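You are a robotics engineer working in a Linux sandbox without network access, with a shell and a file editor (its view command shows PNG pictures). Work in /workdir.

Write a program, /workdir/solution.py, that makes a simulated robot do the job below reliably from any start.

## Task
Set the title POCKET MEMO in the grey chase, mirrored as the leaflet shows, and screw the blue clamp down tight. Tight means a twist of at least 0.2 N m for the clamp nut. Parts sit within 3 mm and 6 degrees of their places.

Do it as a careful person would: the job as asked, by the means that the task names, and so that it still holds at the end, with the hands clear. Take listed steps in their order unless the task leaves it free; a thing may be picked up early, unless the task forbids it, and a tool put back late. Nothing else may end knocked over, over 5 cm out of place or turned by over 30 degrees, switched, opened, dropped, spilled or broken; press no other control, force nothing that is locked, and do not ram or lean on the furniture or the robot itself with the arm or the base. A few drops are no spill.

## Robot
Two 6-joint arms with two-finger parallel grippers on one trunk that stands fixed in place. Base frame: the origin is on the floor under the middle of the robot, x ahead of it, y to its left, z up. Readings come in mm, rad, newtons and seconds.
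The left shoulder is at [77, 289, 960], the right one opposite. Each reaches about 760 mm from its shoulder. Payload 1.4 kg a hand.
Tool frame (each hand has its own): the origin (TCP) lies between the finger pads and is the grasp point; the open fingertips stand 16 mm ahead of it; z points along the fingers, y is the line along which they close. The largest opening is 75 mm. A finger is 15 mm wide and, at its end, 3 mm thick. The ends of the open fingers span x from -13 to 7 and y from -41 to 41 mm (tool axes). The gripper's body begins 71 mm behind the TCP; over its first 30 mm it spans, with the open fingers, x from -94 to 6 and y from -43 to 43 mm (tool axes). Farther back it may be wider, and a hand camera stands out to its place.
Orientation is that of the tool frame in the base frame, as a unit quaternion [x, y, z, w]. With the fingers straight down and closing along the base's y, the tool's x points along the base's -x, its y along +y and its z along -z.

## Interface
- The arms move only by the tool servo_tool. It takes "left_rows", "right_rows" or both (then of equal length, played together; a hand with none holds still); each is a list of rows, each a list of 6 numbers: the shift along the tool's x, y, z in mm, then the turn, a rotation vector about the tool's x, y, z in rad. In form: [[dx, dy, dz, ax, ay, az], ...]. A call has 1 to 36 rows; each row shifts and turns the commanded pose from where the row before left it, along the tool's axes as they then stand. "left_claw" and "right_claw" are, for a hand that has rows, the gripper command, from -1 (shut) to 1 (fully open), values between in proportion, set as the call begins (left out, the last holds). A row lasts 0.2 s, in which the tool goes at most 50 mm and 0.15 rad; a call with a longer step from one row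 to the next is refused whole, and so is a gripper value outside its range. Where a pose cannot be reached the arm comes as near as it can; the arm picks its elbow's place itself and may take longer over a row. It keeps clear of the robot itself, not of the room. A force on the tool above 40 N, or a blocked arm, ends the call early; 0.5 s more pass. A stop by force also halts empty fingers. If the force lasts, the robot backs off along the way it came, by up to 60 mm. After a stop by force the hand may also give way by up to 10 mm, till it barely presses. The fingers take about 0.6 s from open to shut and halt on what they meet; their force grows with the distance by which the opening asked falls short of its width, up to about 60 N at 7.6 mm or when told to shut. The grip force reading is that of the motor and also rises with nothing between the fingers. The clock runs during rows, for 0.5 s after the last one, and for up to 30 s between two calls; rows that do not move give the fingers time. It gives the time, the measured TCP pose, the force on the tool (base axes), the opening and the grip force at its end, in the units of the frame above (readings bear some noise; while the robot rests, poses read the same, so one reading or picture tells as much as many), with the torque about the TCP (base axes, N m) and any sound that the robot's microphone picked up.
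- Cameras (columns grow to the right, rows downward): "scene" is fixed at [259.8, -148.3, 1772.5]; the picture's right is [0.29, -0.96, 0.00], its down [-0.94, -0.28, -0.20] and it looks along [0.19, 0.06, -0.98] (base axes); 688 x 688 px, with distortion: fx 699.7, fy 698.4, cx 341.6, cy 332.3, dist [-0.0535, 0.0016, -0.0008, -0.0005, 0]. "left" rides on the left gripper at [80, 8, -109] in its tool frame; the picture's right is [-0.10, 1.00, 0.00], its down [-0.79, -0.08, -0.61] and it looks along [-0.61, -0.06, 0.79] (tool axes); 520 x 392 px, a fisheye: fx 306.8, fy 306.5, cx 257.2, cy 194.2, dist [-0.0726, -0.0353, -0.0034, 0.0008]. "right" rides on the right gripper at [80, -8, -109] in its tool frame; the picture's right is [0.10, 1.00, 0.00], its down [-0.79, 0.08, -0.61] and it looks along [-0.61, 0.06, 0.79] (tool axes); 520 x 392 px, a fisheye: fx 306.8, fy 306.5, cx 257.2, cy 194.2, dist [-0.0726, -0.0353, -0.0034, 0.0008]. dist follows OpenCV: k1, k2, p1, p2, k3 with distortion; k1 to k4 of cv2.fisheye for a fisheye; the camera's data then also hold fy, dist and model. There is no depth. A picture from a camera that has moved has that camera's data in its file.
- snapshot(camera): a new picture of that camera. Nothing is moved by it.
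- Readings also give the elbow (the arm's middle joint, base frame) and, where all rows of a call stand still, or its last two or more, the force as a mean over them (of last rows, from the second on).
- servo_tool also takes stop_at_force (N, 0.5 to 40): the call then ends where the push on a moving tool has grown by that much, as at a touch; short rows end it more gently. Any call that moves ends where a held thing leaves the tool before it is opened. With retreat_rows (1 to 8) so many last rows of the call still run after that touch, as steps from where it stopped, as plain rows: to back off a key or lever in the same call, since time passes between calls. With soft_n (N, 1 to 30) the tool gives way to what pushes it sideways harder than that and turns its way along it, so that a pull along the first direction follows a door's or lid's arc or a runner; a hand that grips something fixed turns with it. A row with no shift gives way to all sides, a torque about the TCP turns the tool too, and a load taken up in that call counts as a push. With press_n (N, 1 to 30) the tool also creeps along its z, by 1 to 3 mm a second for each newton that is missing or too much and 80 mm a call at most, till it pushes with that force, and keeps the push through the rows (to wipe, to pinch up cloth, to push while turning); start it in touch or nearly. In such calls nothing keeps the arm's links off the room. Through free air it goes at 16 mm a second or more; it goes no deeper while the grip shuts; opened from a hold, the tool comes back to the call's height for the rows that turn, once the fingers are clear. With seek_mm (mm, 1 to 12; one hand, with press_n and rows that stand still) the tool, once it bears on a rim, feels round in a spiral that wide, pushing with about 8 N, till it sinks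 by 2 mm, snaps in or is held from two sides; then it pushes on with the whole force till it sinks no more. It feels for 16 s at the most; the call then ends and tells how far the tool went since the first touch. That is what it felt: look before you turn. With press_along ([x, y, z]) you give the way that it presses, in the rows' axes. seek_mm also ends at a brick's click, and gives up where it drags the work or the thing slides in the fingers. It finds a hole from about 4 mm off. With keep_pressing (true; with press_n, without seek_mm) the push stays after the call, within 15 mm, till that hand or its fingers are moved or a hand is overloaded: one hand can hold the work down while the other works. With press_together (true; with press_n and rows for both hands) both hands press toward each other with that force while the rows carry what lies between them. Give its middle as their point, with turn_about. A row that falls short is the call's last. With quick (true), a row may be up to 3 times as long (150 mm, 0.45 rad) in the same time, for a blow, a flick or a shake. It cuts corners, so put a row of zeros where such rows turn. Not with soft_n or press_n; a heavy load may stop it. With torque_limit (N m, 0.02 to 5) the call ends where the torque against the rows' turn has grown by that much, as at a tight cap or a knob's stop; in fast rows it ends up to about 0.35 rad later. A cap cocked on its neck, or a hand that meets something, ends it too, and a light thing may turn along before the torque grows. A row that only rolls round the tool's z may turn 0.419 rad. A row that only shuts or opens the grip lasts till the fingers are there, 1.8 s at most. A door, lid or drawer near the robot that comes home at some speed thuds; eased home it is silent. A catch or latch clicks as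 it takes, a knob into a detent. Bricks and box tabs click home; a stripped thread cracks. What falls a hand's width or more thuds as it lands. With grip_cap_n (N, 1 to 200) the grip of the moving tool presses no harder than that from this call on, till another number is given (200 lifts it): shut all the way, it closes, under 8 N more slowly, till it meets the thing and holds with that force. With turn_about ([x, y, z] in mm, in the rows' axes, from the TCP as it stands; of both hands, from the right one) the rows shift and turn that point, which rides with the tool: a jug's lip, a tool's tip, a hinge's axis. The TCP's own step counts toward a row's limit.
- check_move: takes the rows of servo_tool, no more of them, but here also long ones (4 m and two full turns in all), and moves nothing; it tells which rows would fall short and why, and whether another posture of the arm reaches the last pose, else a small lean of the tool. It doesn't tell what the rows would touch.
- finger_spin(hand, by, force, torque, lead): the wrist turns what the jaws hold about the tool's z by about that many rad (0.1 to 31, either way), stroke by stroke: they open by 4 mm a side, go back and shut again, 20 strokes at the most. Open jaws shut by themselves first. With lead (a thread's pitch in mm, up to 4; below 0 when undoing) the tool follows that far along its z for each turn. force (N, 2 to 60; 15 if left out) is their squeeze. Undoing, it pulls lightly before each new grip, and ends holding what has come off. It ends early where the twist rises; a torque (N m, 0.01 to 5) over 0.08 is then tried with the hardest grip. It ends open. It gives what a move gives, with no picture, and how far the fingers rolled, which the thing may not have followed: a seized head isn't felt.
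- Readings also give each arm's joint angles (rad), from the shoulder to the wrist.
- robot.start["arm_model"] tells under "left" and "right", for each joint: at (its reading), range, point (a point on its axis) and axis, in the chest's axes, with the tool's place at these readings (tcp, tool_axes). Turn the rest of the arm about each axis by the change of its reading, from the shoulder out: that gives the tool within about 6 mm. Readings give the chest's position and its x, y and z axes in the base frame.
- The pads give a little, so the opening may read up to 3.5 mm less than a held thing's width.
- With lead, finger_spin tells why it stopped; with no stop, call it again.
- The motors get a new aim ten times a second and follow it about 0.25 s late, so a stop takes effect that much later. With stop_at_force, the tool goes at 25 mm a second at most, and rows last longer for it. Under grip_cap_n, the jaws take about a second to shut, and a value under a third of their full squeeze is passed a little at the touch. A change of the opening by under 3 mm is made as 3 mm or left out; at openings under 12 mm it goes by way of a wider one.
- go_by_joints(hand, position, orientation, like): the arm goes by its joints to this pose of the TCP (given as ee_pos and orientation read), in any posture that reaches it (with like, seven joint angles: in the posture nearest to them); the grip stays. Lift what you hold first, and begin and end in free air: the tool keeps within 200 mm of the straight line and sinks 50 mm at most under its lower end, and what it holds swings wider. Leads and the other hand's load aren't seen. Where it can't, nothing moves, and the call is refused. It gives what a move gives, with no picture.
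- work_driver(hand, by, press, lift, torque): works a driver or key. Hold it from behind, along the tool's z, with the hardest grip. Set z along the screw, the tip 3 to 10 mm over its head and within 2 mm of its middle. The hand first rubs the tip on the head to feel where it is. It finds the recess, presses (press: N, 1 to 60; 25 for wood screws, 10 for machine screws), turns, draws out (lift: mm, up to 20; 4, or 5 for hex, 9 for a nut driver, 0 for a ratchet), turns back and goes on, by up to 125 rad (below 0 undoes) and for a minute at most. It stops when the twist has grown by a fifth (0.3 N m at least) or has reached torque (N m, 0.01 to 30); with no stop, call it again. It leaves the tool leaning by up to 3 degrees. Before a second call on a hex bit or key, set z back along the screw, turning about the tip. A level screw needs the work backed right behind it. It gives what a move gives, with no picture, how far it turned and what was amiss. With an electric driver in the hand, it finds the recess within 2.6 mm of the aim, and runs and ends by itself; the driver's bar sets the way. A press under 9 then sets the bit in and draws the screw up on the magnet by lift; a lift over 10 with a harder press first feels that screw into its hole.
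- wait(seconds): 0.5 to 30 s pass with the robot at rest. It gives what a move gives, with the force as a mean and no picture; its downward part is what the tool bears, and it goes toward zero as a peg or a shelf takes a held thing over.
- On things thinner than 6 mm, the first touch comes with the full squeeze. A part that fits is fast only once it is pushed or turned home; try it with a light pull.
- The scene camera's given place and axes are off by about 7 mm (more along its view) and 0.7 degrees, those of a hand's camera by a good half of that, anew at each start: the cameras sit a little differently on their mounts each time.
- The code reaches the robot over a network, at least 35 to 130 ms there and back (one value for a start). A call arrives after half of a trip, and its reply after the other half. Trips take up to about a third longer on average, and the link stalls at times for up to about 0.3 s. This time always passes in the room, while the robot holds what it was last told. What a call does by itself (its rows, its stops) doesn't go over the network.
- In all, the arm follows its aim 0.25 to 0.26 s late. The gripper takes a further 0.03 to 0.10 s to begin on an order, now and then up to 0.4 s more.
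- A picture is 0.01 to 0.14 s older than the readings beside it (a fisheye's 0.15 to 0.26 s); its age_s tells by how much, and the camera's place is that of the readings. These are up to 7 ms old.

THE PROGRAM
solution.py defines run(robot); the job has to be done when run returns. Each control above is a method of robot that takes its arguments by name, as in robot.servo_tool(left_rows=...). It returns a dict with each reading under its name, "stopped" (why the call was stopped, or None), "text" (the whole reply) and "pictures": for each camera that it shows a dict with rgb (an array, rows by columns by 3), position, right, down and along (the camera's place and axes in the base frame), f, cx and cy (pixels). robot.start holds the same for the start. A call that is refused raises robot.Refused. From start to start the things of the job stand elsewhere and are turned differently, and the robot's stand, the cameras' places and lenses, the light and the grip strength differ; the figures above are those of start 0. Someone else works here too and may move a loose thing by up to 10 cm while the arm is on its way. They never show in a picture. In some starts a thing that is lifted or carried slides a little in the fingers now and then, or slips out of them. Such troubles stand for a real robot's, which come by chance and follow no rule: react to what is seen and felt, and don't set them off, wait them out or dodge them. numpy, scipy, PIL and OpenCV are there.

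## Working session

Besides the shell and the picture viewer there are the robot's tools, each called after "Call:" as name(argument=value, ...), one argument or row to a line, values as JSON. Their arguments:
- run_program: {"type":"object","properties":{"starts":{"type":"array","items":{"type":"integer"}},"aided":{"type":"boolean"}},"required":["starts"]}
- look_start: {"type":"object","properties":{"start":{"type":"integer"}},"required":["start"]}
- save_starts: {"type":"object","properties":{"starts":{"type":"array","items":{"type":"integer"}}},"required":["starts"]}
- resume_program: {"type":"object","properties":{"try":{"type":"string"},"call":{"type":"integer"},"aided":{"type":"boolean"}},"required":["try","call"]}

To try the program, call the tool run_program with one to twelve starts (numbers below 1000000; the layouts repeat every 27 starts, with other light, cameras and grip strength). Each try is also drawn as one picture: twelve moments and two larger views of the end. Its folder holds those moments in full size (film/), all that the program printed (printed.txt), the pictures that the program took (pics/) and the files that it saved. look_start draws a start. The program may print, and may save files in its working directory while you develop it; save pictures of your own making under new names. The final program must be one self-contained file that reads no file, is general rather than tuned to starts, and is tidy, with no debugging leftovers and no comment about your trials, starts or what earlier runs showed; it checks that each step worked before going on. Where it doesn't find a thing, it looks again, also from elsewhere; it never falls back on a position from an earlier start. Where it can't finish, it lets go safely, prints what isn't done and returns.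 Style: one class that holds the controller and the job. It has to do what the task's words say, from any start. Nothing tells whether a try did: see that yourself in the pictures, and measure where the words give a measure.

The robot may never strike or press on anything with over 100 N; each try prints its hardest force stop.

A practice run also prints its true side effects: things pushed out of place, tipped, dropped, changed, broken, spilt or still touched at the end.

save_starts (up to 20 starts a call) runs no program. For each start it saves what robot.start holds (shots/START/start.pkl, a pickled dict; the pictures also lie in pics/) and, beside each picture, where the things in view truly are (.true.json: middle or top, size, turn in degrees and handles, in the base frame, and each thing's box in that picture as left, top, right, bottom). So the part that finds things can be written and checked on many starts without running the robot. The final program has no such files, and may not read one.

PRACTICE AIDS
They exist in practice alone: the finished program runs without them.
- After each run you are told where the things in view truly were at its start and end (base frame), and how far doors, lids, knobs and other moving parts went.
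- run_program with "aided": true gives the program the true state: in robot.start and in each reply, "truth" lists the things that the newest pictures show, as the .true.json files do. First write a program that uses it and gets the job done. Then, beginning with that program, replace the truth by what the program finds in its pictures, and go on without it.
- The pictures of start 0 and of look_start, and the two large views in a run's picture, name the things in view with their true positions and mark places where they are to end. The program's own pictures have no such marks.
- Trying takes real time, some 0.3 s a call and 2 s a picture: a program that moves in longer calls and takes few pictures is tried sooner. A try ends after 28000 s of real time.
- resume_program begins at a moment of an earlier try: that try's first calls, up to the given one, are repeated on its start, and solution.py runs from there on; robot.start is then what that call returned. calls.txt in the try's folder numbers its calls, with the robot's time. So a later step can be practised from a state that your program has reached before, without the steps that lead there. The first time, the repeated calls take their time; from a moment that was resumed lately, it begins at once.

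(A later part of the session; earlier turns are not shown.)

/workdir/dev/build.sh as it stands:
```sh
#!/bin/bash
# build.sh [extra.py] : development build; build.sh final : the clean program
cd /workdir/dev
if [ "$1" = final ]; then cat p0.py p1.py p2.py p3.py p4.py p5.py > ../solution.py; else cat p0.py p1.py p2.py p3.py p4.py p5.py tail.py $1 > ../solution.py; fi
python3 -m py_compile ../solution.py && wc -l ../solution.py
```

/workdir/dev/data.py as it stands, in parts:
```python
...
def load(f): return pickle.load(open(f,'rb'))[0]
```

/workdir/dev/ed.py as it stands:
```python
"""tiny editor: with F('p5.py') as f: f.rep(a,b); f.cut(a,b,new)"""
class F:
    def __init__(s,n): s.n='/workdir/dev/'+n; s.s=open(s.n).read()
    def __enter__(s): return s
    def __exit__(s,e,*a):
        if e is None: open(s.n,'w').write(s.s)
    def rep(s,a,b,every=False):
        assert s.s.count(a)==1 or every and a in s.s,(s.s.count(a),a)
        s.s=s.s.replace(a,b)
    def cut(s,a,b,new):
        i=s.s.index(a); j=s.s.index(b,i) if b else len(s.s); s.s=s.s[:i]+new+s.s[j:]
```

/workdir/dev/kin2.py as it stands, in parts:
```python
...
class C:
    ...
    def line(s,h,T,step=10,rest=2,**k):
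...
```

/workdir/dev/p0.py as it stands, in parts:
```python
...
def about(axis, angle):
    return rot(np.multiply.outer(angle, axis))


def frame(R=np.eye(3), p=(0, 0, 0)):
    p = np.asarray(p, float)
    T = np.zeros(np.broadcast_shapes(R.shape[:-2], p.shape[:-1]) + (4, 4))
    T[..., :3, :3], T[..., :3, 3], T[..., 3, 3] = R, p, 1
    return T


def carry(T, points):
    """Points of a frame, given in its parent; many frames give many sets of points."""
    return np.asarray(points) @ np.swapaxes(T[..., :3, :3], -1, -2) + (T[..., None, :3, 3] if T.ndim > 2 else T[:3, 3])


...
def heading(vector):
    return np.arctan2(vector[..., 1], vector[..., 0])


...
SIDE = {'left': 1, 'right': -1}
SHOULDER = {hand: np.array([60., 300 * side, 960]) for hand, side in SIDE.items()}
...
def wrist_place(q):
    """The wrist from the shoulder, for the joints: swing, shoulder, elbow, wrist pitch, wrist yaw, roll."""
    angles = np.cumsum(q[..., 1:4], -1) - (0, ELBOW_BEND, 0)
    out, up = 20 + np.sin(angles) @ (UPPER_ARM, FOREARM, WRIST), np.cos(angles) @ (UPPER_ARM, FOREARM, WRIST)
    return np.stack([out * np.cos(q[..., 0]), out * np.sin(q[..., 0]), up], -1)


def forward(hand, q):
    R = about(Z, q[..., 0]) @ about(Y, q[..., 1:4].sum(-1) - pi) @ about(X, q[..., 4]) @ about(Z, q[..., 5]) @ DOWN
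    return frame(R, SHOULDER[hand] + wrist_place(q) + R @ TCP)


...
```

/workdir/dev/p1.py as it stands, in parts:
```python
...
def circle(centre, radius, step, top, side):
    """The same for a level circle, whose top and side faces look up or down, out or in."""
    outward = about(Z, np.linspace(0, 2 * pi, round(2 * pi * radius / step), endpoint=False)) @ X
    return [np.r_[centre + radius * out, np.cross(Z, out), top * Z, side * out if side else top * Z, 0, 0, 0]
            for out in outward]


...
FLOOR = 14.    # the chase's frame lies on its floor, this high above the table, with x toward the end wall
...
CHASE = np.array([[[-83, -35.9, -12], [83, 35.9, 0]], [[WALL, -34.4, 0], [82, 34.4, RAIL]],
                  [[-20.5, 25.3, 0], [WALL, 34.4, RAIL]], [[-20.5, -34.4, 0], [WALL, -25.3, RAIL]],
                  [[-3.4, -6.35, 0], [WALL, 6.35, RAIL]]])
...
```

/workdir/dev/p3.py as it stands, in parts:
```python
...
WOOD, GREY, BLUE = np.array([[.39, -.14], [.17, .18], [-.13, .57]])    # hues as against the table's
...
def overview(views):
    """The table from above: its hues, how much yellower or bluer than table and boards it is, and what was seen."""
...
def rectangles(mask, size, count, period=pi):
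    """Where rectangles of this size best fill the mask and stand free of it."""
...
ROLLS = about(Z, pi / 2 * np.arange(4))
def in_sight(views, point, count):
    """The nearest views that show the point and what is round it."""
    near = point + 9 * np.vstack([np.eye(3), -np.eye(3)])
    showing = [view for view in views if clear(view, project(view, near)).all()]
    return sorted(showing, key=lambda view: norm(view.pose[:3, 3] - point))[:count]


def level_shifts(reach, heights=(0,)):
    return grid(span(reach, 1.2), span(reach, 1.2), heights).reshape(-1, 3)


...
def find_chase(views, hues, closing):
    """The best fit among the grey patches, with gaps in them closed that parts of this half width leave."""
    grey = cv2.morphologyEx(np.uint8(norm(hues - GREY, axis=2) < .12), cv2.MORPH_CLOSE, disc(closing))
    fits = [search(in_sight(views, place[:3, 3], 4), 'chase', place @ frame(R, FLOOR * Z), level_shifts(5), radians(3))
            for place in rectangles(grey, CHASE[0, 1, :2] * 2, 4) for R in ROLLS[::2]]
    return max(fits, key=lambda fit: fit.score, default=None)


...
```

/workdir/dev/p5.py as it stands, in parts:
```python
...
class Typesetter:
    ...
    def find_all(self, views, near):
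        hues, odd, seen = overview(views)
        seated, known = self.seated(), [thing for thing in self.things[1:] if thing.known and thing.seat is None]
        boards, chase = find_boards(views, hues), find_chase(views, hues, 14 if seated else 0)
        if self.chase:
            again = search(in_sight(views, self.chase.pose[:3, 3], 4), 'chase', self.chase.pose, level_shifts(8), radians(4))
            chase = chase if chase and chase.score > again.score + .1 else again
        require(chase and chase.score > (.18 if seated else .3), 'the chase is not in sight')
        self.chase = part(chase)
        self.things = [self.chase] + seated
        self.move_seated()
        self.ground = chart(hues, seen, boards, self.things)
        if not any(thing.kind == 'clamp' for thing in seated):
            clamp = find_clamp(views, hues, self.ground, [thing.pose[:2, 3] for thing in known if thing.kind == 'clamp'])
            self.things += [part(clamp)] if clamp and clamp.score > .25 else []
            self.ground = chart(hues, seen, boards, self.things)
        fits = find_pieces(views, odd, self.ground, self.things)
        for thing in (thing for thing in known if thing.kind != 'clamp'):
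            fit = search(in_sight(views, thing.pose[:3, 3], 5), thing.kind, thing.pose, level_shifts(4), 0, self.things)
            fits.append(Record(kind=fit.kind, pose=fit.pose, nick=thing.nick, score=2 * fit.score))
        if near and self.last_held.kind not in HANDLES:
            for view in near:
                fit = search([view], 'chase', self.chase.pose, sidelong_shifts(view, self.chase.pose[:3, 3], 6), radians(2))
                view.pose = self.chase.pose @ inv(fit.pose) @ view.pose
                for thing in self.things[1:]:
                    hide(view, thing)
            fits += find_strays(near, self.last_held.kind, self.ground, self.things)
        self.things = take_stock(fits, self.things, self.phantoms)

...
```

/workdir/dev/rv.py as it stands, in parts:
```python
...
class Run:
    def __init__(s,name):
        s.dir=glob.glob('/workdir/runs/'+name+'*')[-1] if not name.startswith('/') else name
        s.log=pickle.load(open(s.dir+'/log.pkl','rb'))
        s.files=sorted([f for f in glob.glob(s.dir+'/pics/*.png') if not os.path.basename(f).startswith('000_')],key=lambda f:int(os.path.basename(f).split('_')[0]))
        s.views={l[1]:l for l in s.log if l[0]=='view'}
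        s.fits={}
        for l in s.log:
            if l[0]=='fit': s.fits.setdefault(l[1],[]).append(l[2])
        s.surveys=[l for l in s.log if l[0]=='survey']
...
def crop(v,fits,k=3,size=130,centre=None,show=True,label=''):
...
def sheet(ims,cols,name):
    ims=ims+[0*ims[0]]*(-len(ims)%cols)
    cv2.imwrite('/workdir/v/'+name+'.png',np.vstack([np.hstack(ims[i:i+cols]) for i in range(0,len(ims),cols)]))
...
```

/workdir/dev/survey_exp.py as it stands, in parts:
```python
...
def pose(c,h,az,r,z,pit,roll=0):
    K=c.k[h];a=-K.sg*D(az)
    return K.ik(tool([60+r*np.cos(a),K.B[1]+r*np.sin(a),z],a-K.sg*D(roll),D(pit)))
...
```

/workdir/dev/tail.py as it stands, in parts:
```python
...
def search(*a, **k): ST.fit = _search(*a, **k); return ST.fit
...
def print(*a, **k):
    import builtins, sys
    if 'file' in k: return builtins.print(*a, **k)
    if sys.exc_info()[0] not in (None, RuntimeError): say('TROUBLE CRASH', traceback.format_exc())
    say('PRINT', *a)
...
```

```bash
cd /workdir/dev; cat > a.py <<'E'
from tplan import *
for f in sorted(glob.glob('/workdir/runs/0*/ov.pkl')):
    V,T,tr,_=pickle.load(open(f,'rb'))
    hues,odd,seen=overview(V)
    c=find_chase(V,hues,0)
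    print(f[14:26],c and (c.pose[:3,3].round(),round(c.score,2)),[(t['centre'],t['yaw']) for t in tr if 'chase' in t['name']][:1] if isinstance(tr,list) else '',[p[:2,3] for p in rectangles(norm(hues - GREY, axis=2) < .12, CHASE[0, 1, :2] * 2, 4)])
E
python3 a.py
```

```text
009_start108 (array([541., -64., 752.]), np.float64(0.54)) [([541.0, -64.0, 755.0], -88.0)] [array([542.5, -63.5]), array([464.5, 440.5]), array([522.5, 260.5]), array([ 768.5, -341.5])]
009_start111 (array([ 361., -130.,  753.]), np.float64(0.53)) [([362.0, -129.0, 755.0], 89.0)] [array([ 362.5, -127.5]), array([410.5, 438.5]), array([ 768.5, -195.5]), array([470.5, 260.5])]
009_start113 (array([464.,  89., 753.]), np.float64(0.46)) [([462.0, 89.0, 755.0], 98.0)] [array([464.5,  88.5]), array([472.5, 422.5]), array([746.5, 326.5]), array([406.5, 612.5])]
009_start115 (array([535., -63., 753.]), np.float64(0.51)) [([535.0, -64.0, 755.0], -5.0)] [array([534.5, -61.5]), array([468.5, 316.5]), array([404.5, 494.5]), array([744.5, 168.5])]
009_start118 (array([408., -51., 754.]), np.float64(0.25)) [([408.0, -54.0, 755.0], 152.0)] [array([408.5, -51.5]), array([404.5, 498.5]), array([468.5, 318.5])]
009_start120 (array([480.,  92., 753.]), np.float64(0.45)) [([480.0, 91.0, 755.0], -92.0)] [array([768.5, 266.5]), array([480.5,  90.5]), array([468.5, 422.5]), array([402.5, 612.5])]
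009_start123 (array([466., -31., 752.]), np.float64(0.5)) [([465.0, -33.0, 755.0], -93.0)] [array([468.5, -31.5]), array([ 768.5, -123.5]), array([470.5, 320.5]), array([402.5, 498.5])]
009_start125 (array([427.,  25., 753.]), np.float64(0.47)) [([427.0, 24.0, 755.0], 121.0)] [array([430.5,  26.5]), array([402.5, 546.5]), array([468.5, 370.5]), array([696.5, -23.5])]
009_start130 (array([456.,  87., 754.]), np.float64(0.47)) [([457.0, 86.0, 755.0], -89.0)] [array([458.5,  86.5]), array([468.5, 422.5]), array([410.5, 596.5]), array([ 752.5, -165.5])]
009_start132 (array([402., -30., 753.]), np.float64(0.52)) [([402.0, -28.0, 755.0], -174.0)] [array([402.5, -29.5]), array([470.5, 368.5]), array([400.5, 554.5]), array([ 708.5, -213.5])]
009_start133 (array([448., 111., 753.]), np.float64(0.46)) [([449.0, 109.0, 755.0], -134.0)] [array([448.5, 110.5]), array([768.5, 320.5]), array([466.5, 474.5]), array([ 754.5, -407.5])]
009_start134 (array([407.,  26., 752.]), np.float64(0.54)) [([407.0, 28.0, 755.0], 166.0)] [array([408.5,  24.5]), array([768.5,   4.5]), array([400.5, 494.5]), array([470.5, 314.5])]
010_start138 (array([ 362., -130.,  753.]), np.float64(0.48)) [([362.0, -129.0, 755.0], 89.0)] [array([ 362.5, -127.5]), array([768.5, 160.5]), array([408.5, 438.5]), array([ 768.5, -195.5])]
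010_start142 (array([535., -63., 753.]), np.float64(0.5)) [([535.0, -64.0, 755.0], -5.0)] [array([536.5, -61.5]), array([468.5, 318.5]), array([404.5, 496.5])]
010_start159 (array([402., -30., 753.]), np.float64(0.5)) [([402.0, -28.0, 755.0], -174.0)] [array([402.5, -29.5]), array([468.5, 368.5]), array([404.5, 550.5]), array([ 706.5, -213.5])]
```

```bash
cd /workdir/dev; cat > a.py <<'E'
from tplan import *
V,T,tr,_=pickle.load(open('/workdir/runs/009_start118/ov.pkl','rb'))
hues,odd,seen=overview(V)
grey=norm(hues - GREY, axis=2) < .12
place=rectangles(grey, CHASE[0, 1, :2] * 2, 4)[0];print(np.degrees(heading(place[:3,0])))
W=in_sight(V,place[:3,3],4)
F=[search(W,'chase',place @ frame(R, FLOOR * Z), level_shifts(5), radians(3)) for R in ROLLS[::2]]
for f in F: print(f.score,f.pose[:3,3],np.degrees(heading(f.pose[:3,0])),[m.weights.mean().round(2) for m in f.marks])
f=max(F,key=lambda f:f.score)
g=search(W,'chase',frame(about(Z,radians(152)),[408,-54,753]),level_shifts(2),radians(1));print(g.score,g.pose[:3,3])
sheet([crop(v,[f,g],2,280) for v in W],2,'r')
E
python3 a.py
```

```text
152.0
0.25422315753769503 [408.48 -51.17 754.37] 151.8431431507145 [np.float64(0.18), np.float64(0.32), np.float64(0.34), np.float64(0.19)]
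0.15806716607157845 [410.32 -52.41 754.14] -30.08947763036737 [np.float64(0.13), np.float64(0.18), np.float64(0.19), np.float64(0.14)]
0.3813181826033284 [408.05 -53.46 751.63]
```

View /workdir/v/r.png

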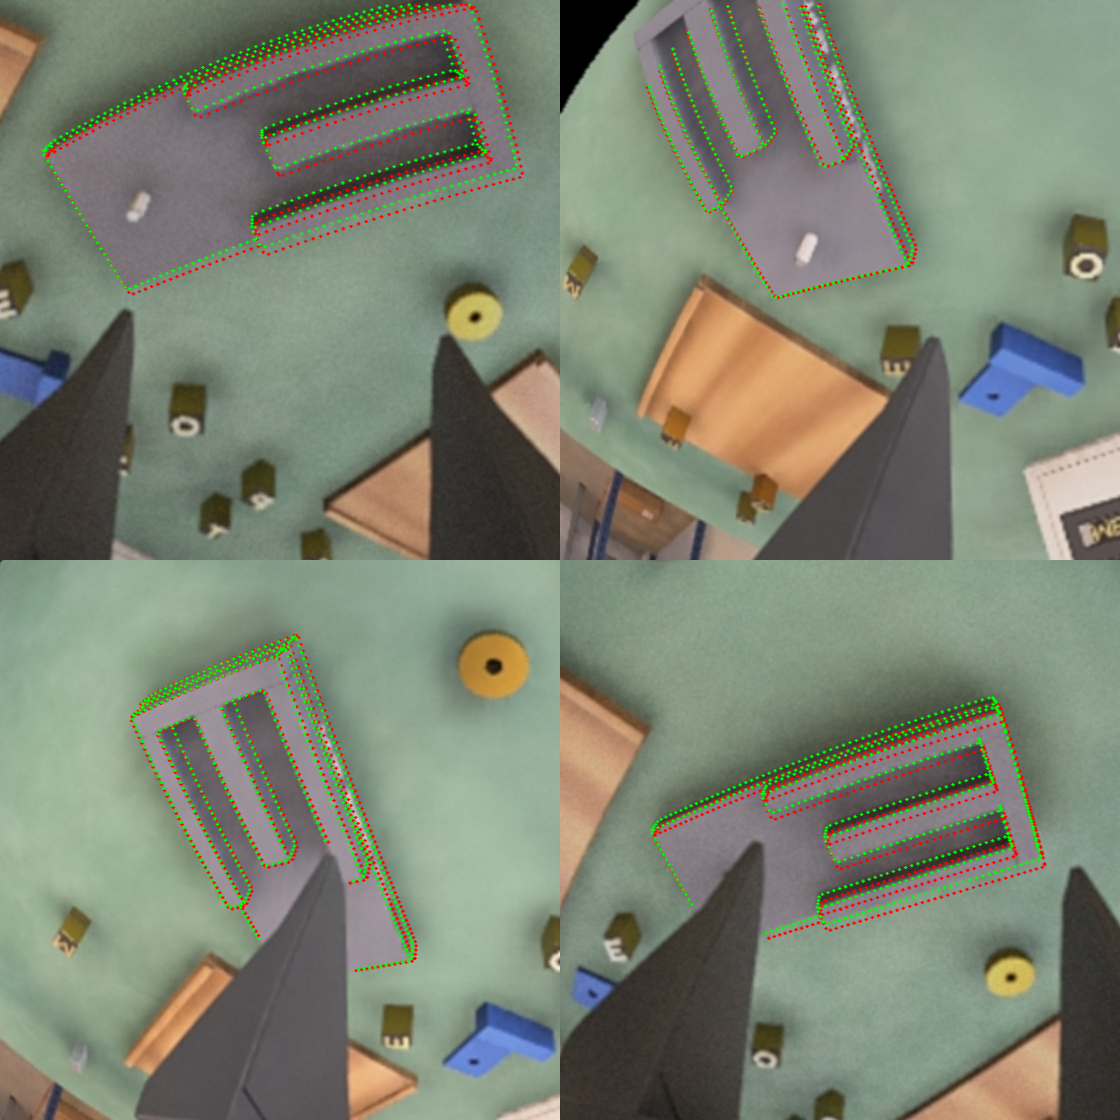

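```bash
cd /workdir/dev; python3 - <<'E'
from ed import F
with F('p3.py') as f:
    f.rep("frame(R, FLOOR * Z), level_shifts(5), radians(3))","frame(R, FLOOR * Z), level_shifts(5, (-2, 0)), radians(3))")
with F('p5.py') as f:
    f.rep("chase.score > (.18 if seated else .3)","chase.score > (.18 if self.chase else .25)")
    f.rep("self.chase.pose, level_shifts(8), radians(4))","self.chase.pose, level_shifts(8, (-1.5, 0)), radians(4))")
E
python3 tplan.py new 3 12 10 | cut -c1-250; ./build.sh
```

```text
3 17 27s CHASEr(soft 4.0 lift 39) Pr1 Pl! id Ol2 Ol1 Ol! Cl2 Cl! Kl2 Kl! Er2 El! Tr2 Tl! spl! Ml2 Ml! Er3 El! Mr2 Ml! id Or4 Ol! spl2 spl! cll! nur2 nul!
10 17 13s CHASEr(soft 3.2 lift 20) Pr3 Pr! Or2 Or! Cr2 Cr! Kr2 Kr! Er! Tl4 Tr! spr! Mr! Er! Ml2 Mr! id Or4 Or1 Or! spr2 spr! clr2 clr! nur!
12 17 18s CHASEl(soft 4.0 lift 43) Pr! Or1 Or! Cr2 Cr! Kl2 Kr! Er2 Er! Tl2 Tr! spr! Mr2 Mr! Er1 Er! Ml2 Mr! id Ol5 Or! spl1 spr! cll2 clr! nur2 nur!
2047 ../solution.py
```

Call:
run_program(
  starts=[0,3,7,12,15,22,25,6],
  aided=true,
)

```text
start 0: the program ran to its end; ended at 2829 s after 1736 calls; force stops 0; side effects: none; picture: runs/029_start0/film.png
truly, at the start (base frame, mm): type chase middle [541.0, -64.0, 755.0], turned -88.0 degrees; letter p block middle [456.0, -72.0, 752.0], turned 122.0 degrees; letter o block middle [471.0, -311.0, 760.0], turned -76.0 degrees; letter c block middle [415.0, -364.0, 746.0], turned -179.0 degrees; letter k block middle [378.0, -1.0, 752.0], turned -11.0 degrees; letter e block middle [420.0, -54.0, 752.0], turned 92.0 degrees; letter t block middle [470.0, 31.0, 752.0], turned 121.0 degrees; type spacer middle [654.0, -19.0, 750.0], turned -44.0 degrees; letter m block middle [586.0, 178.0, 760.0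], turned 72.0 degrees; letter e block middle [527.0, 92.0, 760.0], turned 169.0 degrees; letter m block middle [571.0, -353.0, 752.0], turned -98.0 degrees; letter o block middle [343.0, -65.0, 752.0], turned 138.0 degrees; type spacer middle [411.0, -118.0, 750.0], turned -115.0 degrees; line clamp middle [649.0, -115.0, 750.0], turned -121.0 degrees; clamp nut middle [556.0, -232.0, 755.0], turned 81.0 degrees; letter r block middle [545.0, 130.0, 760.0], turned -90.0 degrees
truly, at the end (base frame, mm): type chase middle [270.0, 2.0, 755.0], turned -125.0 degrees; letter p block middle [246.0, -61.0, 766.0], turned -125.0 degrees; letter o block middle [250.0, 2.0, 766.0], turned -124.0 degrees; letter c block middle [261.0, -39.0, 766.0], turned -125.0 degrees; letter k block middle [268.0, -28.0, 766.0], turned -125.0 degrees; letter e block middle [275.0, -18.0, 766.0], turned -125.0 degrees; letter t block middle [282.0, -8.0, 766.0], turned -125.0 degrees; type spacer middle [257.0, 11.0, 764.0], turned 56.0 degrees; letter m block middle [242.0, -11.0, 766.0], turned -124.0 degrees; letter e block middle [234.0, -22.0, 766.0], turned -124.0 degrees; letter m block middle [226.0, -34.0, 766.0], turned -124.0 degrees; letter o block middle [253.0, -50.0, 766.0], turned -125.0 degrees; type spacer middle [219.0, -44.0, 764.0], turned -124.0 degrees; line clamp middle [292.0, 33.0, 764.0], turned -125.0 degrees; clamp nut middle [301.0, 48.0, 765.0], turned -120.0 degrees; letter f block middle [434.0, -309.0, 760.0], turned -98.0 degrees

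start 3: the program ran to its end; ended at 1892 s after 1162 calls; force stops 0; side effects: none; picture: runs/029_start3/film.png
truly, at the start (base frame, mm): type chase middle [362.0, -129.0, 755.0], turned 89.0 degrees; letter p block middle [447.0, -288.0, 760.0], turned -79.0 degrees; letter o block middle [528.0, -413.0, 748.0], turned -5.0 degrees; letter c block middle [427.0, -78.0, 752.0], turned -167.0 degrees; letter k block middle [508.0, 77.0, 760.0], turned 174.0 degrees; letter e block middle [642.0, -42.0, 752.0], turned -10.0 degrees; letter t block middle [503.0, -103.0, 752.0], turned 162.0 degrees; type spacer middle [428.0, -143.0, 750.0], turned 173.0 degrees; letter m block middle [465.0, -55.0, 752.0], turned -1.0 degrees; letter e block middle [598.0, 11.0, 752.0], turned 10.0 degrees; letter m block middle [561.0, -257.0, 760.0], turned -7.0 degrees; letter o block middle [456.0, 24.0, 748.0], turned -172.0 degrees; type spacer middle [331.0, -16.0, 750.0], turned -75.0 degrees; line clamp middle [274.0, 121.0, 750.0], turned -128.0 degrees; clamp nut middle [614.0, -260.0, 746.0], turned -46.0 degrees; letter r block middle [495.0, 130.0, 760.0], turned -90.0 degrees
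truly, at the end (base frame, mm): type chase middle [245.0, -19.0, 755.0], turned 120.0 degrees; letter p block middle [199.0, 30.0, 766.0], turned 120.0 degrees; letter o block middle [254.0, -1.0, 766.0], turned 120.0 degrees; letter c block middle [212.0, 7.0, 766.0], turned 120.0 degrees; letter k block middle [219.0, -5.0, 766.0], turned 120.0 degrees; letter e block middle [239.0, 24.0, 766.0], turned 120.0 degrees; letter t block middle [232.0, -26.0, 766.0], turned 120.0 degrees; type spacer middle [260.0, -11.0, 764.0], turned 120.0 degrees; letter m block middle [233.0, 36.0, 766.0], turned 120.0 degrees; letter e block middle [225.0, -16.0, 766.0], turned 120.0 degrees; letter m block middle [246.0, 11.0, 766.0], turned 120.0 degrees; letter o block middle [206.0, 18.0, 766.0], turned 120.0 degrees; type spacer middle [226.0, 47.0, 764.0], turned -60.0 degrees; line clamp middle [264.0, -52.0, 764.0], turned 121.0 degrees; clamp nut middle [274.0, -68.0, 765.0], turned -27.0 degrees; letter f block middle [443.0, -357.0, 760.0], turned -95.0 degrees

start 7: the program ran to its end; ended at 1219 s after 855 calls; force stops 0; side effects: none; picture: runs/029_start7/film.png
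truly, at the start (base frame, mm): type chase middle [535.0, -64.0, 755.0], turned -5.0 degrees; letter p block middle [410.0, 46.0, 752.0], turned 141.0 degrees; letter o block middle [589.0, -143.0, 752.0], turned -90.0 degrees; letter c block middle [468.0, -226.0, 760.0], turned -117.0 degrees; letter k block middle [630.0, 117.0, 752.0], turned 84.0 degrees; letter e block middle [299.0, -50.0, 752.0], turned -71.0 degrees; letter t block middle [454.0, -169.0, 748.0], turned 8.0 degrees; type spacer middle [515.0, 113.0, 758.0], turned 25.0 degrees; letter m block middle [486.0, -141.0, 752.0], turned -101.0 degrees; letter e block middle [368.0, 45.0, 752.0], turned 50.0 degrees; letter m block middle [337.0, -208.0, 752.0], turned -168.0 degrees; letter o block middle [267.0, 114.0, 752.0], turned -38.0 degrees; type spacer middle [450.0, 43.0, 750.0], turned 1.0 degrees; line clamp middle [516.0, 35.0, 750.0], turned -7.0 degrees; clamp nut middle [364.0, -64.0, 746.0], turned 18.0 degrees; eraser middle [270.0, 533.0, 754.0], turned -90.0 degrees
truly, at the end (base frame, mm): type chase middle [238.0, 44.0, 755.0], turned 125.0 degrees; letter p block middle [191.0, 83.0, 760.0], turned -107.0 degrees; letter o block middle [589.0, -143.0, 752.0], turned -90.0 degrees; letter c block middle [210.0, 56.0, 766.0], turned 125.0 degrees; letter k block middle [630.0, 117.0, 752.0], turned 84.0 degrees; letter e block middle [299.0, -50.0, 752.0], turned -71.0 degrees; letter t block middle [454.0, -169.0, 748.0], turned 8.0 degrees; type spacer middle [515.0, 113.0, 758.0], turned 25.0 degrees; letter m block middle [486.0, -141.0, 752.0], turned -101.0 degrees; letter e block middle [368.0, 45.0, 752.0], turned 50.0 degrees; letter m block middle [337.0,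 -208.0, 752.0], turned -168.0 degrees; letter o block middle [202.0, 67.0, 766.0], turned 124.0 degrees; type spacer middle [450.0, 43.0, 750.0], turned 1.0 degrees; line clamp middle [516.0, 35.0, 750.0], turned -7.0 degrees; clamp nut middle [364.0, -64.0, 746.0], turned 18.0 degrees; paste cloth middle [450.0, 403.0, 760.0], its own corners [[384.0, 424.0, 745.0], [372.0, 309.0, 745.0], [479.0, 319.0, 746.0], [527.0, 439.0, 747.0]], 40% lying open

start 12: the program ran to its end; ended at 2647 s after 2005 calls; force stops 0; side effects: none; picture: runs/029_start12/film.png
truly, at the start (base frame, mm): type chase middle [480.0, 91.0, 755.0], turned -92.0 degrees; letter p block middle [411.0, 80.0, 752.0], turned 142.0 degrees; letter o block middle [324.0, -100.0, 752.0], turned -160.0 degrees; letter c block middle [438.0, 218.0, 760.0], turned 148.0 degrees; letter k block middle [603.0, 272.0, 752.0], turned -173.0 degrees; letter e block middle [349.0, 146.0, 752.0], turned -34.0 degrees; letter t block middle [598.0, 148.0, 752.0], turned -84.0 degrees; type spacer middle [364.0, 338.0, 750.0], turned -24.0 degrees; letter m block middle [614.0, 212.0, 752.0], turned -63.0 degrees; letter e block middle [356.0, -23.0, 752.0], turned 79.0 degrees; letter m block middle [285.0, 72.0, 752.0], turned 45.0 degrees; letter o block middle [522.0, 188.0, 747.0], turned -6.0 degrees; type spacer middle [346.0, 40.0, 750.0], turned 69.0 degrees; line clamp middle [585.0, 72.0, 750.0], turned 115.0 degrees; clamp nut middle [457.0, -35.0, 751.0], turned -50.0 degrees; letter f block middle [447.0, -168.0, 760.0], turned -90.0 degrees
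truly, at the end (base frame, mm): type chase middle [237.0, -47.0, 755.0], turned -125.0 degrees; letter p block middle [213.0, -109.0, 766.0], turned -125.0 degrees; letter o block middle [220.0, -98.0, 766.0], turned -125.0 degrees; letter c block middle [438.0, 218.0, 760.0], turned 148.0 degrees; letter k block middle [603.0, 272.0, 752.0], turned -173.0 degrees; letter e block middle [349.0, 146.0, 752.0], turned -34.0 degrees; letter t block middle [598.0, 148.0, 752.0], turned -84.0 degrees; type spacer middle [364.0, 338.0, 750.0], turned -24.0 degrees; letter m block middle [614.0, 212.0, 752.0], turned -63.0 degrees; letter e block middle [356.0, -23.0, 752.0], turned 79.0 degrees; letter m block middle [285.0, 72.0, 752.0], turned 45.0 degrees; letter o block middle [333.0, -193.0, 752.0], turned 107.0 degrees; type spacer middle [346.0, 40.0, 750.0], turned 69.0 degrees; line clamp middle [585.0, 72.0, 750.0], turned 115.0 degrees; clamp nut middle [457.0, -35.0, 750.0], turned -51.0 degrees; paste cloth middle [450.0, 503.0, 760.0], its own corners [[384.0, 524.0, 745.0], [372.0, 409.0, 745.0], [479.0, 419.0, 746.0], [527.0, 539.0, 747.0]], 40% lying open

start 15: the program ran to its end; ended at 3259 s after 2298 calls; force stops 0; side effects: none; picture: runs/029_start15/film.png
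truly, at the start (base frame, mm): type chase middle [465.0, -33.0, 755.0], turned -93.0 degrees; letter p block middle [348.0, 47.0, 752.0], turned 57.0 degrees; letter o block middle [564.0, 77.0, 752.0], turned -13.0 degrees; letter c block middle [588.0, -114.0, 752.0], turned -65.0 degrees; letter k block middle [610.0, 68.0, 752.0], turned 143.0 degrees; letter e block middle [535.0, -82.0, 752.0], turned 179.0 degrees; letter t block middle [460.0, 273.0, 748.0], turned 8.0 degrees; type spacer middle [642.0, -56.0, 750.0], turned 31.0 degrees; letter m block middle [328.0, 208.0, 752.0], turned -71.0 degrees; letter e block middle [475.0, -258.0, 760.0], turned -50.0 degrees; letter m block middle [311.0, -89.0, 752.0], turned 143.0 degrees; letter o block middle [360.0, 135.0, 752.0], turned -154.0 degrees; type spacer middle [381.0, -27.0, 750.0], turned 36.0 degrees; line clamp middle [564.0, -23.0, 750.0], turned -171.0 degrees; clamp nut middle [556.0, -214.0, 746.0], turned 157.0 degrees; type board middle [417.0, -244.0, 746.0], turned -74.0 degrees
truly, at the end (base frame, mm):

start 22: the program ran to its end; ended at 1824 s after 1221 calls; force stops 0; side effects: none; picture: runs/029_start22/film.png
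truly, at the start (base frame, mm): type chase middle [457.0, 86.0, 755.0], turned -89.0 degrees; letter p block middle [311.0, -206.0, 748.0], turned 27.0 degrees; letter o block middle [368.0, 125.0, 752.0], turned 92.0 degrees; letter c block middle [450.0, -184.0, 760.0], turned 95.0 degrees; letter k block middle [447.0, 270.0, 760.0], turned -14.0 degrees; letter e block middle [556.0, 58.0, 752.0], turned 1.0 degrees; letter t block middle [379.0, 320.0, 752.0], turned 75.0 degrees; type spacer middle [619.0, 90.0, 750.0], turned -128.0 degrees; letter m block middle [371.0, 164.0, 752.0], turned 136.0 degrees; letter e block middle [423.0, -86.0, 760.0], turned -8.0 degrees; letter m block middle [380.0, -169.0, 760.0], turned -98.0 degrees; letter o block middle [612.0, 312.0, 752.0], turned -160.0 degrees; type spacer middle [347.0, 18.0, 750.0], turned -24.0 degrees; line clamp middle [543.0, 135.0, 750.0], turned -102.0 degrees; clamp nut middle [537.0, -252.0, 746.0], turned 78.0 degrees; letter f block middle [359.0, -210.0, 760.0], turned -70.0 degrees
truly, at the end (base frame, mm): type chase middle [242.0, 27.0, 755.0], turned -119.0 degrees; letter e block middle [209.0, 0.0, 766.0], turned -120.0 degrees; type spacer middle [619.0, 90.0, 750.0], turned -128.0 degrees; letter m block middle [216.0, 12.0, 766.0], turned -120.0 degrees; letter m block middle [202.0, -12.0, 766.0], turned -120.0 degrees; letter o block middle [670.0, 286.0, 747.0], turned -48.0 degrees; line clamp middle [543.0, 135.0, 750.0], turned -102.0 degrees; clamp nut middle [537.0, -252.0, 746.0], turned 78.0 degrees; paste cloth middle [450.0, 503.0, 760.0], its own corners [[384.0, 524.0, 745.0], [372.0, 409.0, 745.0], [479.0, 419.0, 746.0], [527.0, 539.0, 747.0]], 40% lying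 open; drip tray middle [445.0, 501.0, 749.0], turned -90.0 degrees; letter f block middle [358.0, -214.0, 760.0], turned -67.0 degrees; letter r block middle [495.0, 280.0, 760.0], turned -90.0 degrees; type board middle [495.0, 280.0, 746.0], turned -90.0 degrees; type board middle [390.0, -152.0, 746.0], turned -67.0 degrees

start 25: the program ran to its end; ended at 1838 s after 1309 calls; force stops 0; side effects: none; picture: runs/029_start25/film.png
truly, at the start (base frame, mm): type chase middle [449.0, 109.0, 755.0], turned -134.0 degrees; letter p block middle [639.0, -147.0, 752.0], turned -109.0 degrees; letter o block middle [564.0, 182.0, 752.0], turned -18.0 degrees; letter c block middle [606.0, 162.0, 752.0], turned -164.0 degrees; letter k block middle [548.0, 403.0, 760.0], turned 24.0 degrees; letter e block middle [463.0, 421.0, 746.0], turned -107.0 degrees; letter t block middle [546.0, 228.0, 746.0], turned 77.0 degrees; type spacer middle [542.0, 334.0, 758.0], turned -65.0 degrees; letter m block middle [657.0, 149.0, 752.0], turned 98.0 degrees; letter e block middle [369.0, -181.0, 752.0], turned -61.0 degrees; letter m block middle [344.0, -57.0, 752.0], turned -122.0 degrees; letter o block middle [631.0, 115.0, 752.0], turned -108.0 degrees; type spacer middle [597.0, 68.0, 750.0], turned -137.0 degrees; line clamp middle [633.0, -59.0, 750.0], turned -1.0 degrees; clamp nut middle [459.0, -47.0, 754.0], turned 101.0 degrees; letter f block middle [447.0, -118.0, 760.0], turned -90.0 degrees
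truly, at the end (base frame, mm): type chase middle [399.0, 140.0, 755.0], turned 155.0 degrees; letter p block middle [333.0, 153.0, 766.0], turned 155.0 degrees; letter o block middle [345.0, 147.0, 766.0], turned 155.0 degrees; letter c block middle [357.0, 142.0, 766.0], turned 155.0 degrees; letter k block middle [369.0, 136.0, 766.0], turned 155.0 degrees; letter e block middle [463.0, 424.0, 746.0], turned -89.0 degrees; letter t block middle [391.0, 126.0, 766.0], turned 155.0 degrees; type spacer middle [345.0, 182.0, 764.0], turned 155.0 degrees; letter m block middle [657.0, 149.0, 752.0], turned 98.0 degrees; letter e block middle [380.0, 131.0, 766.0], turned 155.0 degrees; letter m block middle [357.0, 177.0, 766.0], turned 155.0 degrees; letter o block middle [631.0, 115.0, 752.0], turned -108.0 degrees; type spacer middle [597.0, 68.0, 750.0], turned -137.0 degrees; line clamp middle [633.0, -59.0, 750.0], turned -1.0 degrees; clamp nut middle [459.0, -47.0, 754.0], turned 101.0 degrees; paste cloth middle [450.0, 553.0, 760.0], its own corners [[384.0, 575.0, 745.0], [372.0, 459.0, 745.0], [480.0, 470.0, 746.0], [527.0, 589.0, 747.0]], 40% lying open

start 6: the program ran to its end; ended at 1649 s after 1054 calls; force stops 0; side effects: none; picture: runs/029_start6/film.png
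truly, at the start (base frame, mm): type chase middle [519.0, 87.0, 755.0], turned -99.0 degrees; letter p block middle [508.0, -83.0, 760.0], turned 117.0 degrees; letter o block middle [367.0, 75.0, 752.0], turned -148.0 degrees; letter c block middle [426.0, 63.0, 752.0], turned 174.0 degrees; letter k block middle [702.0, 299.0, 752.0], turned -84.0 degrees; letter e block middle [385.0, 237.0, 752.0], turned 11.0 degrees; letter t block middle [660.0, 66.0, 752.0], turned -158.0 degrees; type spacer middle [323.0, 329.0, 750.0], turned -63.0 degrees; letter m block middle [660.0, 22.0, 752.0], turned -143.0 degrees; letter e block middle [542.0, 217.0, 760.0], turned -29.0 degrees; letter m block middle [499.0, -241.0, 752.0], turned -41.0 degrees; letter o block middle [668.0, 176.0, 752.0], turned -129.0 degrees; type spacer middle [365.0, -43.0, 750.0], turned 168.0 degrees; line clamp middle [610.0, 138.0, 750.0], turned -90.0 degrees; clamp nut middle [399.0, 138.0, 746.0], turned -86.0 degrees; letter r block middle [547.0, 280.0, 760.0], turned -96.0 degrees
truly, at the end (base frame, mm): type chase middle [298.0, -17.0, 755.0], turned -131.0 degrees; letter p block middle [268.0, -76.0, 766.0], turned -131.0 degrees; letter o block middle [276.0, -66.0, 766.0], turned -131.0 degrees; letter c block middle [285.0, -56.0, 766.0], turned -131.0 degrees; letter k block middle [294.0, -46.0, 766.0], turned -131.0 degrees; letter e block middle [302.0, -37.0, 766.0], turned -131.0 degrees; letter t block middle [310.0, -28.0, 766.0], turned -131.0 degrees; type spacer middle [287.0, -5.0, 764.0], turned 49.0 degrees; letter m block middle [269.0, -26.0, 766.0], turned -131.0 degrees; letter e block middle [260.0, -36.0, 766.0], turned -131.0 degrees; letter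 m block middle [251.0, -47.0, 766.0], turned -131.0 degrees; letter o block middle [279.0, -15.0, 766.0], turned 49.0 degrees; type spacer middle [243.0, -57.0, 764.0], turned -131.0 degrees; line clamp middle [323.0, 13.0, 764.0], turned -131.0 degrees; clamp nut middle [335.0, 26.0, 765.0], turned -18.0 degrees; paste cloth middle [500.0, 503.0, 760.0], its own corners [[434.0, 524.0, 745.0], [422.0, 409.0, 745.0], [529.0, 419.0, 746.0], [577.0, 539.0, 747.0]], 40% lying open
```

```bash
cd /workdir/dev; for s in 0 3 6 7 12 15 22 25; do echo "== $s"; ./d 029 $s | grep "TROUBLE\|SAYS\|END" | grep -v "seek_mm\|SAYS.*held thing" | cut -c1-130; done
```

```text
== 0
174 p033 TROUBLE the P is not in its seat lastfit 0.39/95
406 p076 TROUBLE stopped in row 13 (right hand): the held thing left the tool; the commanded pose is now the measured one lastfit 
548 p108 TROUBLE the fingers have missed the C lastfit 0.68/38
817 p159 TROUBLE the K has slipped out of the fingers lastfit 0.62/117
1018 p199 TROUBLE stopped in row 8 (right hand): the held thing left the tool; the commanded pose is now the measured one lastfit 
1426 p269 TROUBLE stopped in row 8 (right hand): the held thing left the tool; the commanded pose is now the measured one lastfit 
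1697 p318 SAYS servo_tool left hand out of reach, approached as far as the arm can: row 1 (row 1: the arm would meet the robot's b
1698 p318 SAYS servo_tool left hand out of reach, approached as far as the arm can: row 1 (row 1: the arm would meet the robot's b
1704 p319 TROUBLE the M is not where it was lastfit 0.12/149
2104 p391 TROUBLE a place is out of reach lastfit 0.42/602
2829 p459 END real 3066 s cpu 319 calls 1736 [array([[ -8., -27., -21., -8., -10., -11.],
== 3
201 p039 SAYS servo_tool left hand out of reach, approached as far as the arm can: row 13 (row 13: the arm would meet the robot's 
202 p039 SAYS servo_tool left hand out of reach, approached as far as the arm can: row 1 (row 1: the arm would meet the robot's bo
290 p051 SAYS servo_tool left hand out of reach, approached as far as the arm can: row 2 (row 2: the arm would meet the robot's bo
360 p062 SAYS servo_tool left hand out of reach, approached as far as the arm can: row 3 (row 3: the arm would meet the robot's bo
364 p062 SAYS servo_tool left hand out of reach, approached as far as the arm can: row 2 (row 2: the arm would meet the robot's bo
368 p063 SAYS servo_tool {'left_claw': np.float64(-0.06666666666666665)} left hand out of reach, approached as far as the arm can:
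369 p063 TROUBLE an arm has not followed its way lastfit 0.45/97
455 p090 TROUBLE no hand gets at the block lastfit 0.00/0
1351 p222 TROUBLE the nut is not where it was lastfit 0.10/72
1892 p282 END real 2178 s cpu 189 calls 1162 [array([[ -7., -26., -15., -9., -9., -7.],
== 6
502 p084 TROUBLE the hand doesn't get to the T lastfit 0.51/75
1649 p237 END real 1923 s cpu 99 calls 1054 [array([[ -6., -27., -10., -8., -10., -14.],
== 7
165 p033 SAYS servo_tool left hand out of reach, approached as far as the arm can: row 12 (row 12: the arm would meet the robot's 
166 p033 SAYS servo_tool left hand out of reach, approached as far as the arm can: row 1 (row 1: the arm would meet the robot's bo
240 p044 SAYS servo_tool left hand out of reach, approached as far as the arm can: row 2 (row 2: the arm would meet the robot's bo
241 p044 SAYS servo_tool left hand out of reach, approached as far as the arm can: row 1 (row 1: the arm would meet the robot's bo
314 p055 SAYS servo_tool left hand out of reach, approached as far as the arm can: row 3 (row 3: the arm would meet the robot's bo
319 p055 SAYS servo_tool left hand out of reach, approached as far as the arm can: row 1 (row 1: the arm would meet the robot's bo
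321 p056 TROUBLE a block turns out to be O lastfit 0.32/75
444 p085 TROUBLE the block is not where it was lastfit 0.25/75
556 p113 TROUBLE the block is not where it was lastfit 0.21/75
638 p140 TROUBLE no C is in sight lastfit 0.00/0
744 p167 TROUBLE no C is in sight lastfit 0.00/0
842 p194 TROUBLE no hand gets at the block lastfit 0.00/0
991 p225 SAYS servo_tool left hand out of reach, approached as far as the arm can: row 3 (row 3: the arm would meet the robot's bo
992 p225 SAYS servo_tool left hand out of reach, approached as far as the arm can: row 3 (row 3: the arm would meet the robot's bo
995 p225 SAYS servo_tool left hand out of reach, approached as far as the arm can: row 1 (row 1: the arm would meet the robot's bo
997 p226 TROUBLE a block turns out to be O lastfit 0.45/75
1078 p253 TROUBLE no C is in sight lastfit 0.00/0
1211 p281 TROUBLE no C is in sight lastfit 0.42/75
1218 p281 END real 1366 s cpu 236 calls 855 [array([[ -8., -21., -16., -9., -10., -11.],
== 12
114 p026 SAYS servo_tool left hand out of reach, approached as far as the arm can: row 7 (row 7: the arm would meet the robot's bo
172 p034 SAYS servo_tool right hand out of reach, approached as far as the arm can: row 2 (row 2: the arm would meet the robot's b
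177 p034 SAYS servo_tool right hand out of reach, approached as far as the arm can: row 1 (row 1: the arm would meet the robot's b
178 p035 TROUBLE the P is not in its seat lastfit 0.30/95
334 p067 SAYS servo_tool right hand out of reach, approached as far as the arm can: row 4 (row 4: the arm would meet the robot's b
338 p067 SAYS servo_tool right hand out of reach, approached as far as the arm can: row 1 (row 1: the arm would meet the robot's b
340 p067 TROUBLE stopped in row 1 (right hand): the arm was blocked (arm near the robot's body); the commanded pose is now the mea
789 p159 TROUBLE the O doesn't come to hand lastfit 0.49/78
1227 p250 TROUBLE the O doesn't come to hand lastfit 0.48/76
1662 p340 TROUBLE the O doesn't come to hand lastfit 0.58/76
1904 p392 TROUBLE stopped in row 7 (right hand): the held thing left the tool; the commanded pose is now the measured one lastfit 
2328 p482 TROUBLE the O doesn't come to hand lastfit 0.55/76
2534 p527 TROUBLE stopped in row 7 (right hand): the held thing left the tool; the commanded pose is now the measured one lastfit 
2617 p554 TROUBLE no hand gets at the block lastfit 0.00/0
2647 p554 END real 2610 s cpu 348 calls 2005 [array([[ -8., -25., -8., -9., -10., -12.],
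== 15
485 p083 TROUBLE no T is in sight lastfit 0.46/77
647 p119 TROUBLE the hand doesn't get to the block lastfit 0.29/75
1102 p205 SAYS servo_tool {'right_claw': 1.0} stopped in row 24 (right hand): the arm was blocked (arm near the robot's body); the
1103 p205 TROUBLE stopped in row 24 (right hand): the arm was blocked (arm near the robot's body); the commanded pose is now the m
1356 p254 TROUBLE no T is in sight lastfit 0.53/75
1822 p339 TROUBLE the T doesn't come to hand lastfit 0.59/75
2304 p431 TROUBLE the T doesn't come to hand lastfit 0.69/76
2489 p473 TROUBLE no T is in sight lastfit 0.57/75
2742 p523 TROUBLE no T is in sight lastfit 0.54/75
3252 p616 TROUBLE the T doesn't come to hand lastfit 0.73/76
3259 p616 END real 3039 s cpu 345 calls 2298 [array([[ -8., -30., -9., -9., -15., -15.],
== 22
143 p031 TROUBLE the fingers have missed the P lastfit 0.83/45
278 p062 SAYS servo_tool right hand out of reach, approached as far as the arm can: row 3 (row 3: the arm would meet the robot's b
280 p062 TROUBLE an arm has not followed its way lastfit 0.69/111
705 p132 TROUBLE stopped in row 10 (right hand): the held thing left the tool; the commanded pose is now the measured one lastfit 
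957 p178 SAYS servo_tool right hand out of reach, approached as far as the arm can: row 14 (row 14: the arm would meet the robot's
958 p178 SAYS servo_tool right hand out of reach, approached as far as the arm can: row 1 (row 1: the arm would meet the robot's b
993 p183 SAYS servo_tool right hand out of reach, approached as far as the arm can: row 1 (row 1: the arm would meet the robot's b
994 p183 SAYS servo_tool right hand out of reach, approached as far as the arm can: row 1 (row 1: the arm would meet the robot's b
999 p184 TROUBLE the M is not in its seat lastfit 0.53/124
1114 p211 SAYS servo_tool {'right_claw': np.float64(-0.15200000000000002)} right hand out of reach, approached as far as the arm c
1165 p220 SAYS servo_tool right hand out of reach, approached as far as the arm can: row 1 (row 1: the arm would meet the robot's 
1248 p232 SAYS servo_tool right hand out of reach, approached as far as the arm can: row 2 (row 2: the arm would meet the robot's 
1252 p232 SAYS servo_tool right hand out of reach, approached as far as the arm can: row 1 (row 1: the arm would meet the robot's 
1256 p233 SAYS servo_tool {'right_claw': np.float64(0.01333333333333342)} right hand out of reach, approached as far as the arm ca
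1258 p233 TROUBLE an arm has not followed its way lastfit 0.59/98
1437 p270 SAYS servo_tool right hand out of reach, approached as far as the arm can: row 4 (row 4: the arm would meet the robot's 
1441 p270 SAYS servo_tool right hand out of reach, approached as far as the arm can: row 1 (row 1: the arm would meet the robot's 
1444 p271 SAYS servo_tool right hand out of reach, approached as far as the arm can: row 1 (row 1: the arm would meet the robot's 
1445 p271 TROUBLE an arm has not followed its way lastfit 0.50/130
1585 p302 TROUBLE stopped in row 6 (left hand): the held thing left the tool; the commanded pose is now the measured one lastfit 0
1706 p330 TROUBLE the block is not where it was lastfit 0.27/75
1789 p357 TROUBLE no O is in sight lastfit 0.00/0
1824 p357 END real 1933 s cpu 281 calls 1221 [array([[ -8., -26., -15., -9., -10., -12.],
== 25
208 p041 TROUBLE the O is not where it was lastfit 0.07/124
651 p122 TROUBLE the T is not where it was lastfit 0.13/79
960 p181 TROUBLE the block is not where it was lastfit 0.36/76
1114 p217 TROUBLE the hand doesn't get to the block lastfit 0.34/76
1270 p253 TROUBLE the hand doesn't get to the block lastfit 0.29/76
1424 p289 TROUBLE the hand doesn't get to the block lastfit 0.60/43
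1569 p323 TROUBLE a place is out of reach lastfit 0.43/76
1649 p350 TROUBLE no hand gets at the block lastfit 0.00/0
1829 p386 TROUBLE the hand doesn't get to the block lastfit 0.35/72
1838 p386 END real 1966 s cpu 290 calls 1309 [array([[ -7., -28., -0., -23., -15., -10.],
```

```bash
cd /workdir/dev; grep -h "robot's bo" /workdir/runs/029*/dev.txt | head -2 | cut -c1-500; cat > a.py <<'E'
from rv import *
rows=[]
for d in sorted(glob.glob('/workdir/runs/029*')):
    L=pickle.load(open(d+'/log.pkl','rb'))
    bad={int(l.split()[1][1:]) for l in open(d+'/dev.txt') if "robot's bo" in l}
    for l in L:
        if l[0]=='glide':
            T=forward(l[2],l[5]);w=SHOULDER[l[2]]+wrist_place(l[5]);cam=carry(T,np.array([90,0,-109.]));body=carry(T,np.array([-94,0,-80.]))
            rows.append((l[1] in bad,*T[:3,3],*w,*cam,*body,SIDE[l[2]]))
R=np.array(rows);R[:,[2,5,8,11]]*=R[:,-1:]
im=np.full((900,1500,3),255,np.uint8)
for k,c in enumerate((1,4,7)):
    for bad in (0,1):
        for r in R[R[:,0]==bad]:
            cv2.circle(im,(int(k*500+(r[c]-100)*1.6),int(750-r[c+1]*1.6)),2,(0,0,255) if bad else (160,160,160),-1)
    for x in range(100,400,50): cv2.putText(im,str(x),(int(k*500+(x-100)*1.6),890),0,.4,(0,0,0));cv2.line(im,(int(k*500+(x-100)*1.6),0),(int(k*500+(x-100)*1.6),880),(220,220,220))
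    for y in range(-50,450,50): cv2.putText(im,str(y),(k*500,int(750-y*1.6)),0,.4,(0,0,0))
cv2.imwrite('/workdir/v/r.png',im)
E
python3 a.py; ls /workdir/runs | head -30 | tr '\n' ' '
```

```text
 1697 p318    SAYS servo_tool  left hand out of reach, approached as far as the arm can: row 1 (row 1: the arm would meet the robot's body; short by 17.0 mm and 0.052 rad)
 1698 p318   SAYS servo_tool  left hand out of reach, approached as far as the arm can: row 1 (row 1: the arm would meet the robot's body; short by 34.0 mm and 0.105 rad)
003_start0 004_start11 004_start38 005_start38 006_start38 007_start38 008_start38 009_start108 009_start111 009_start113 009_start115 009_start118 009_start120 009_start123 009_start125 009_start130 009_start132 009_start133 009_start134 010_start138 010_start142 010_start159 011_start108 012_start1 012_start11 012_start19 012_start2 013_start19 014_start19 015_start19 
```

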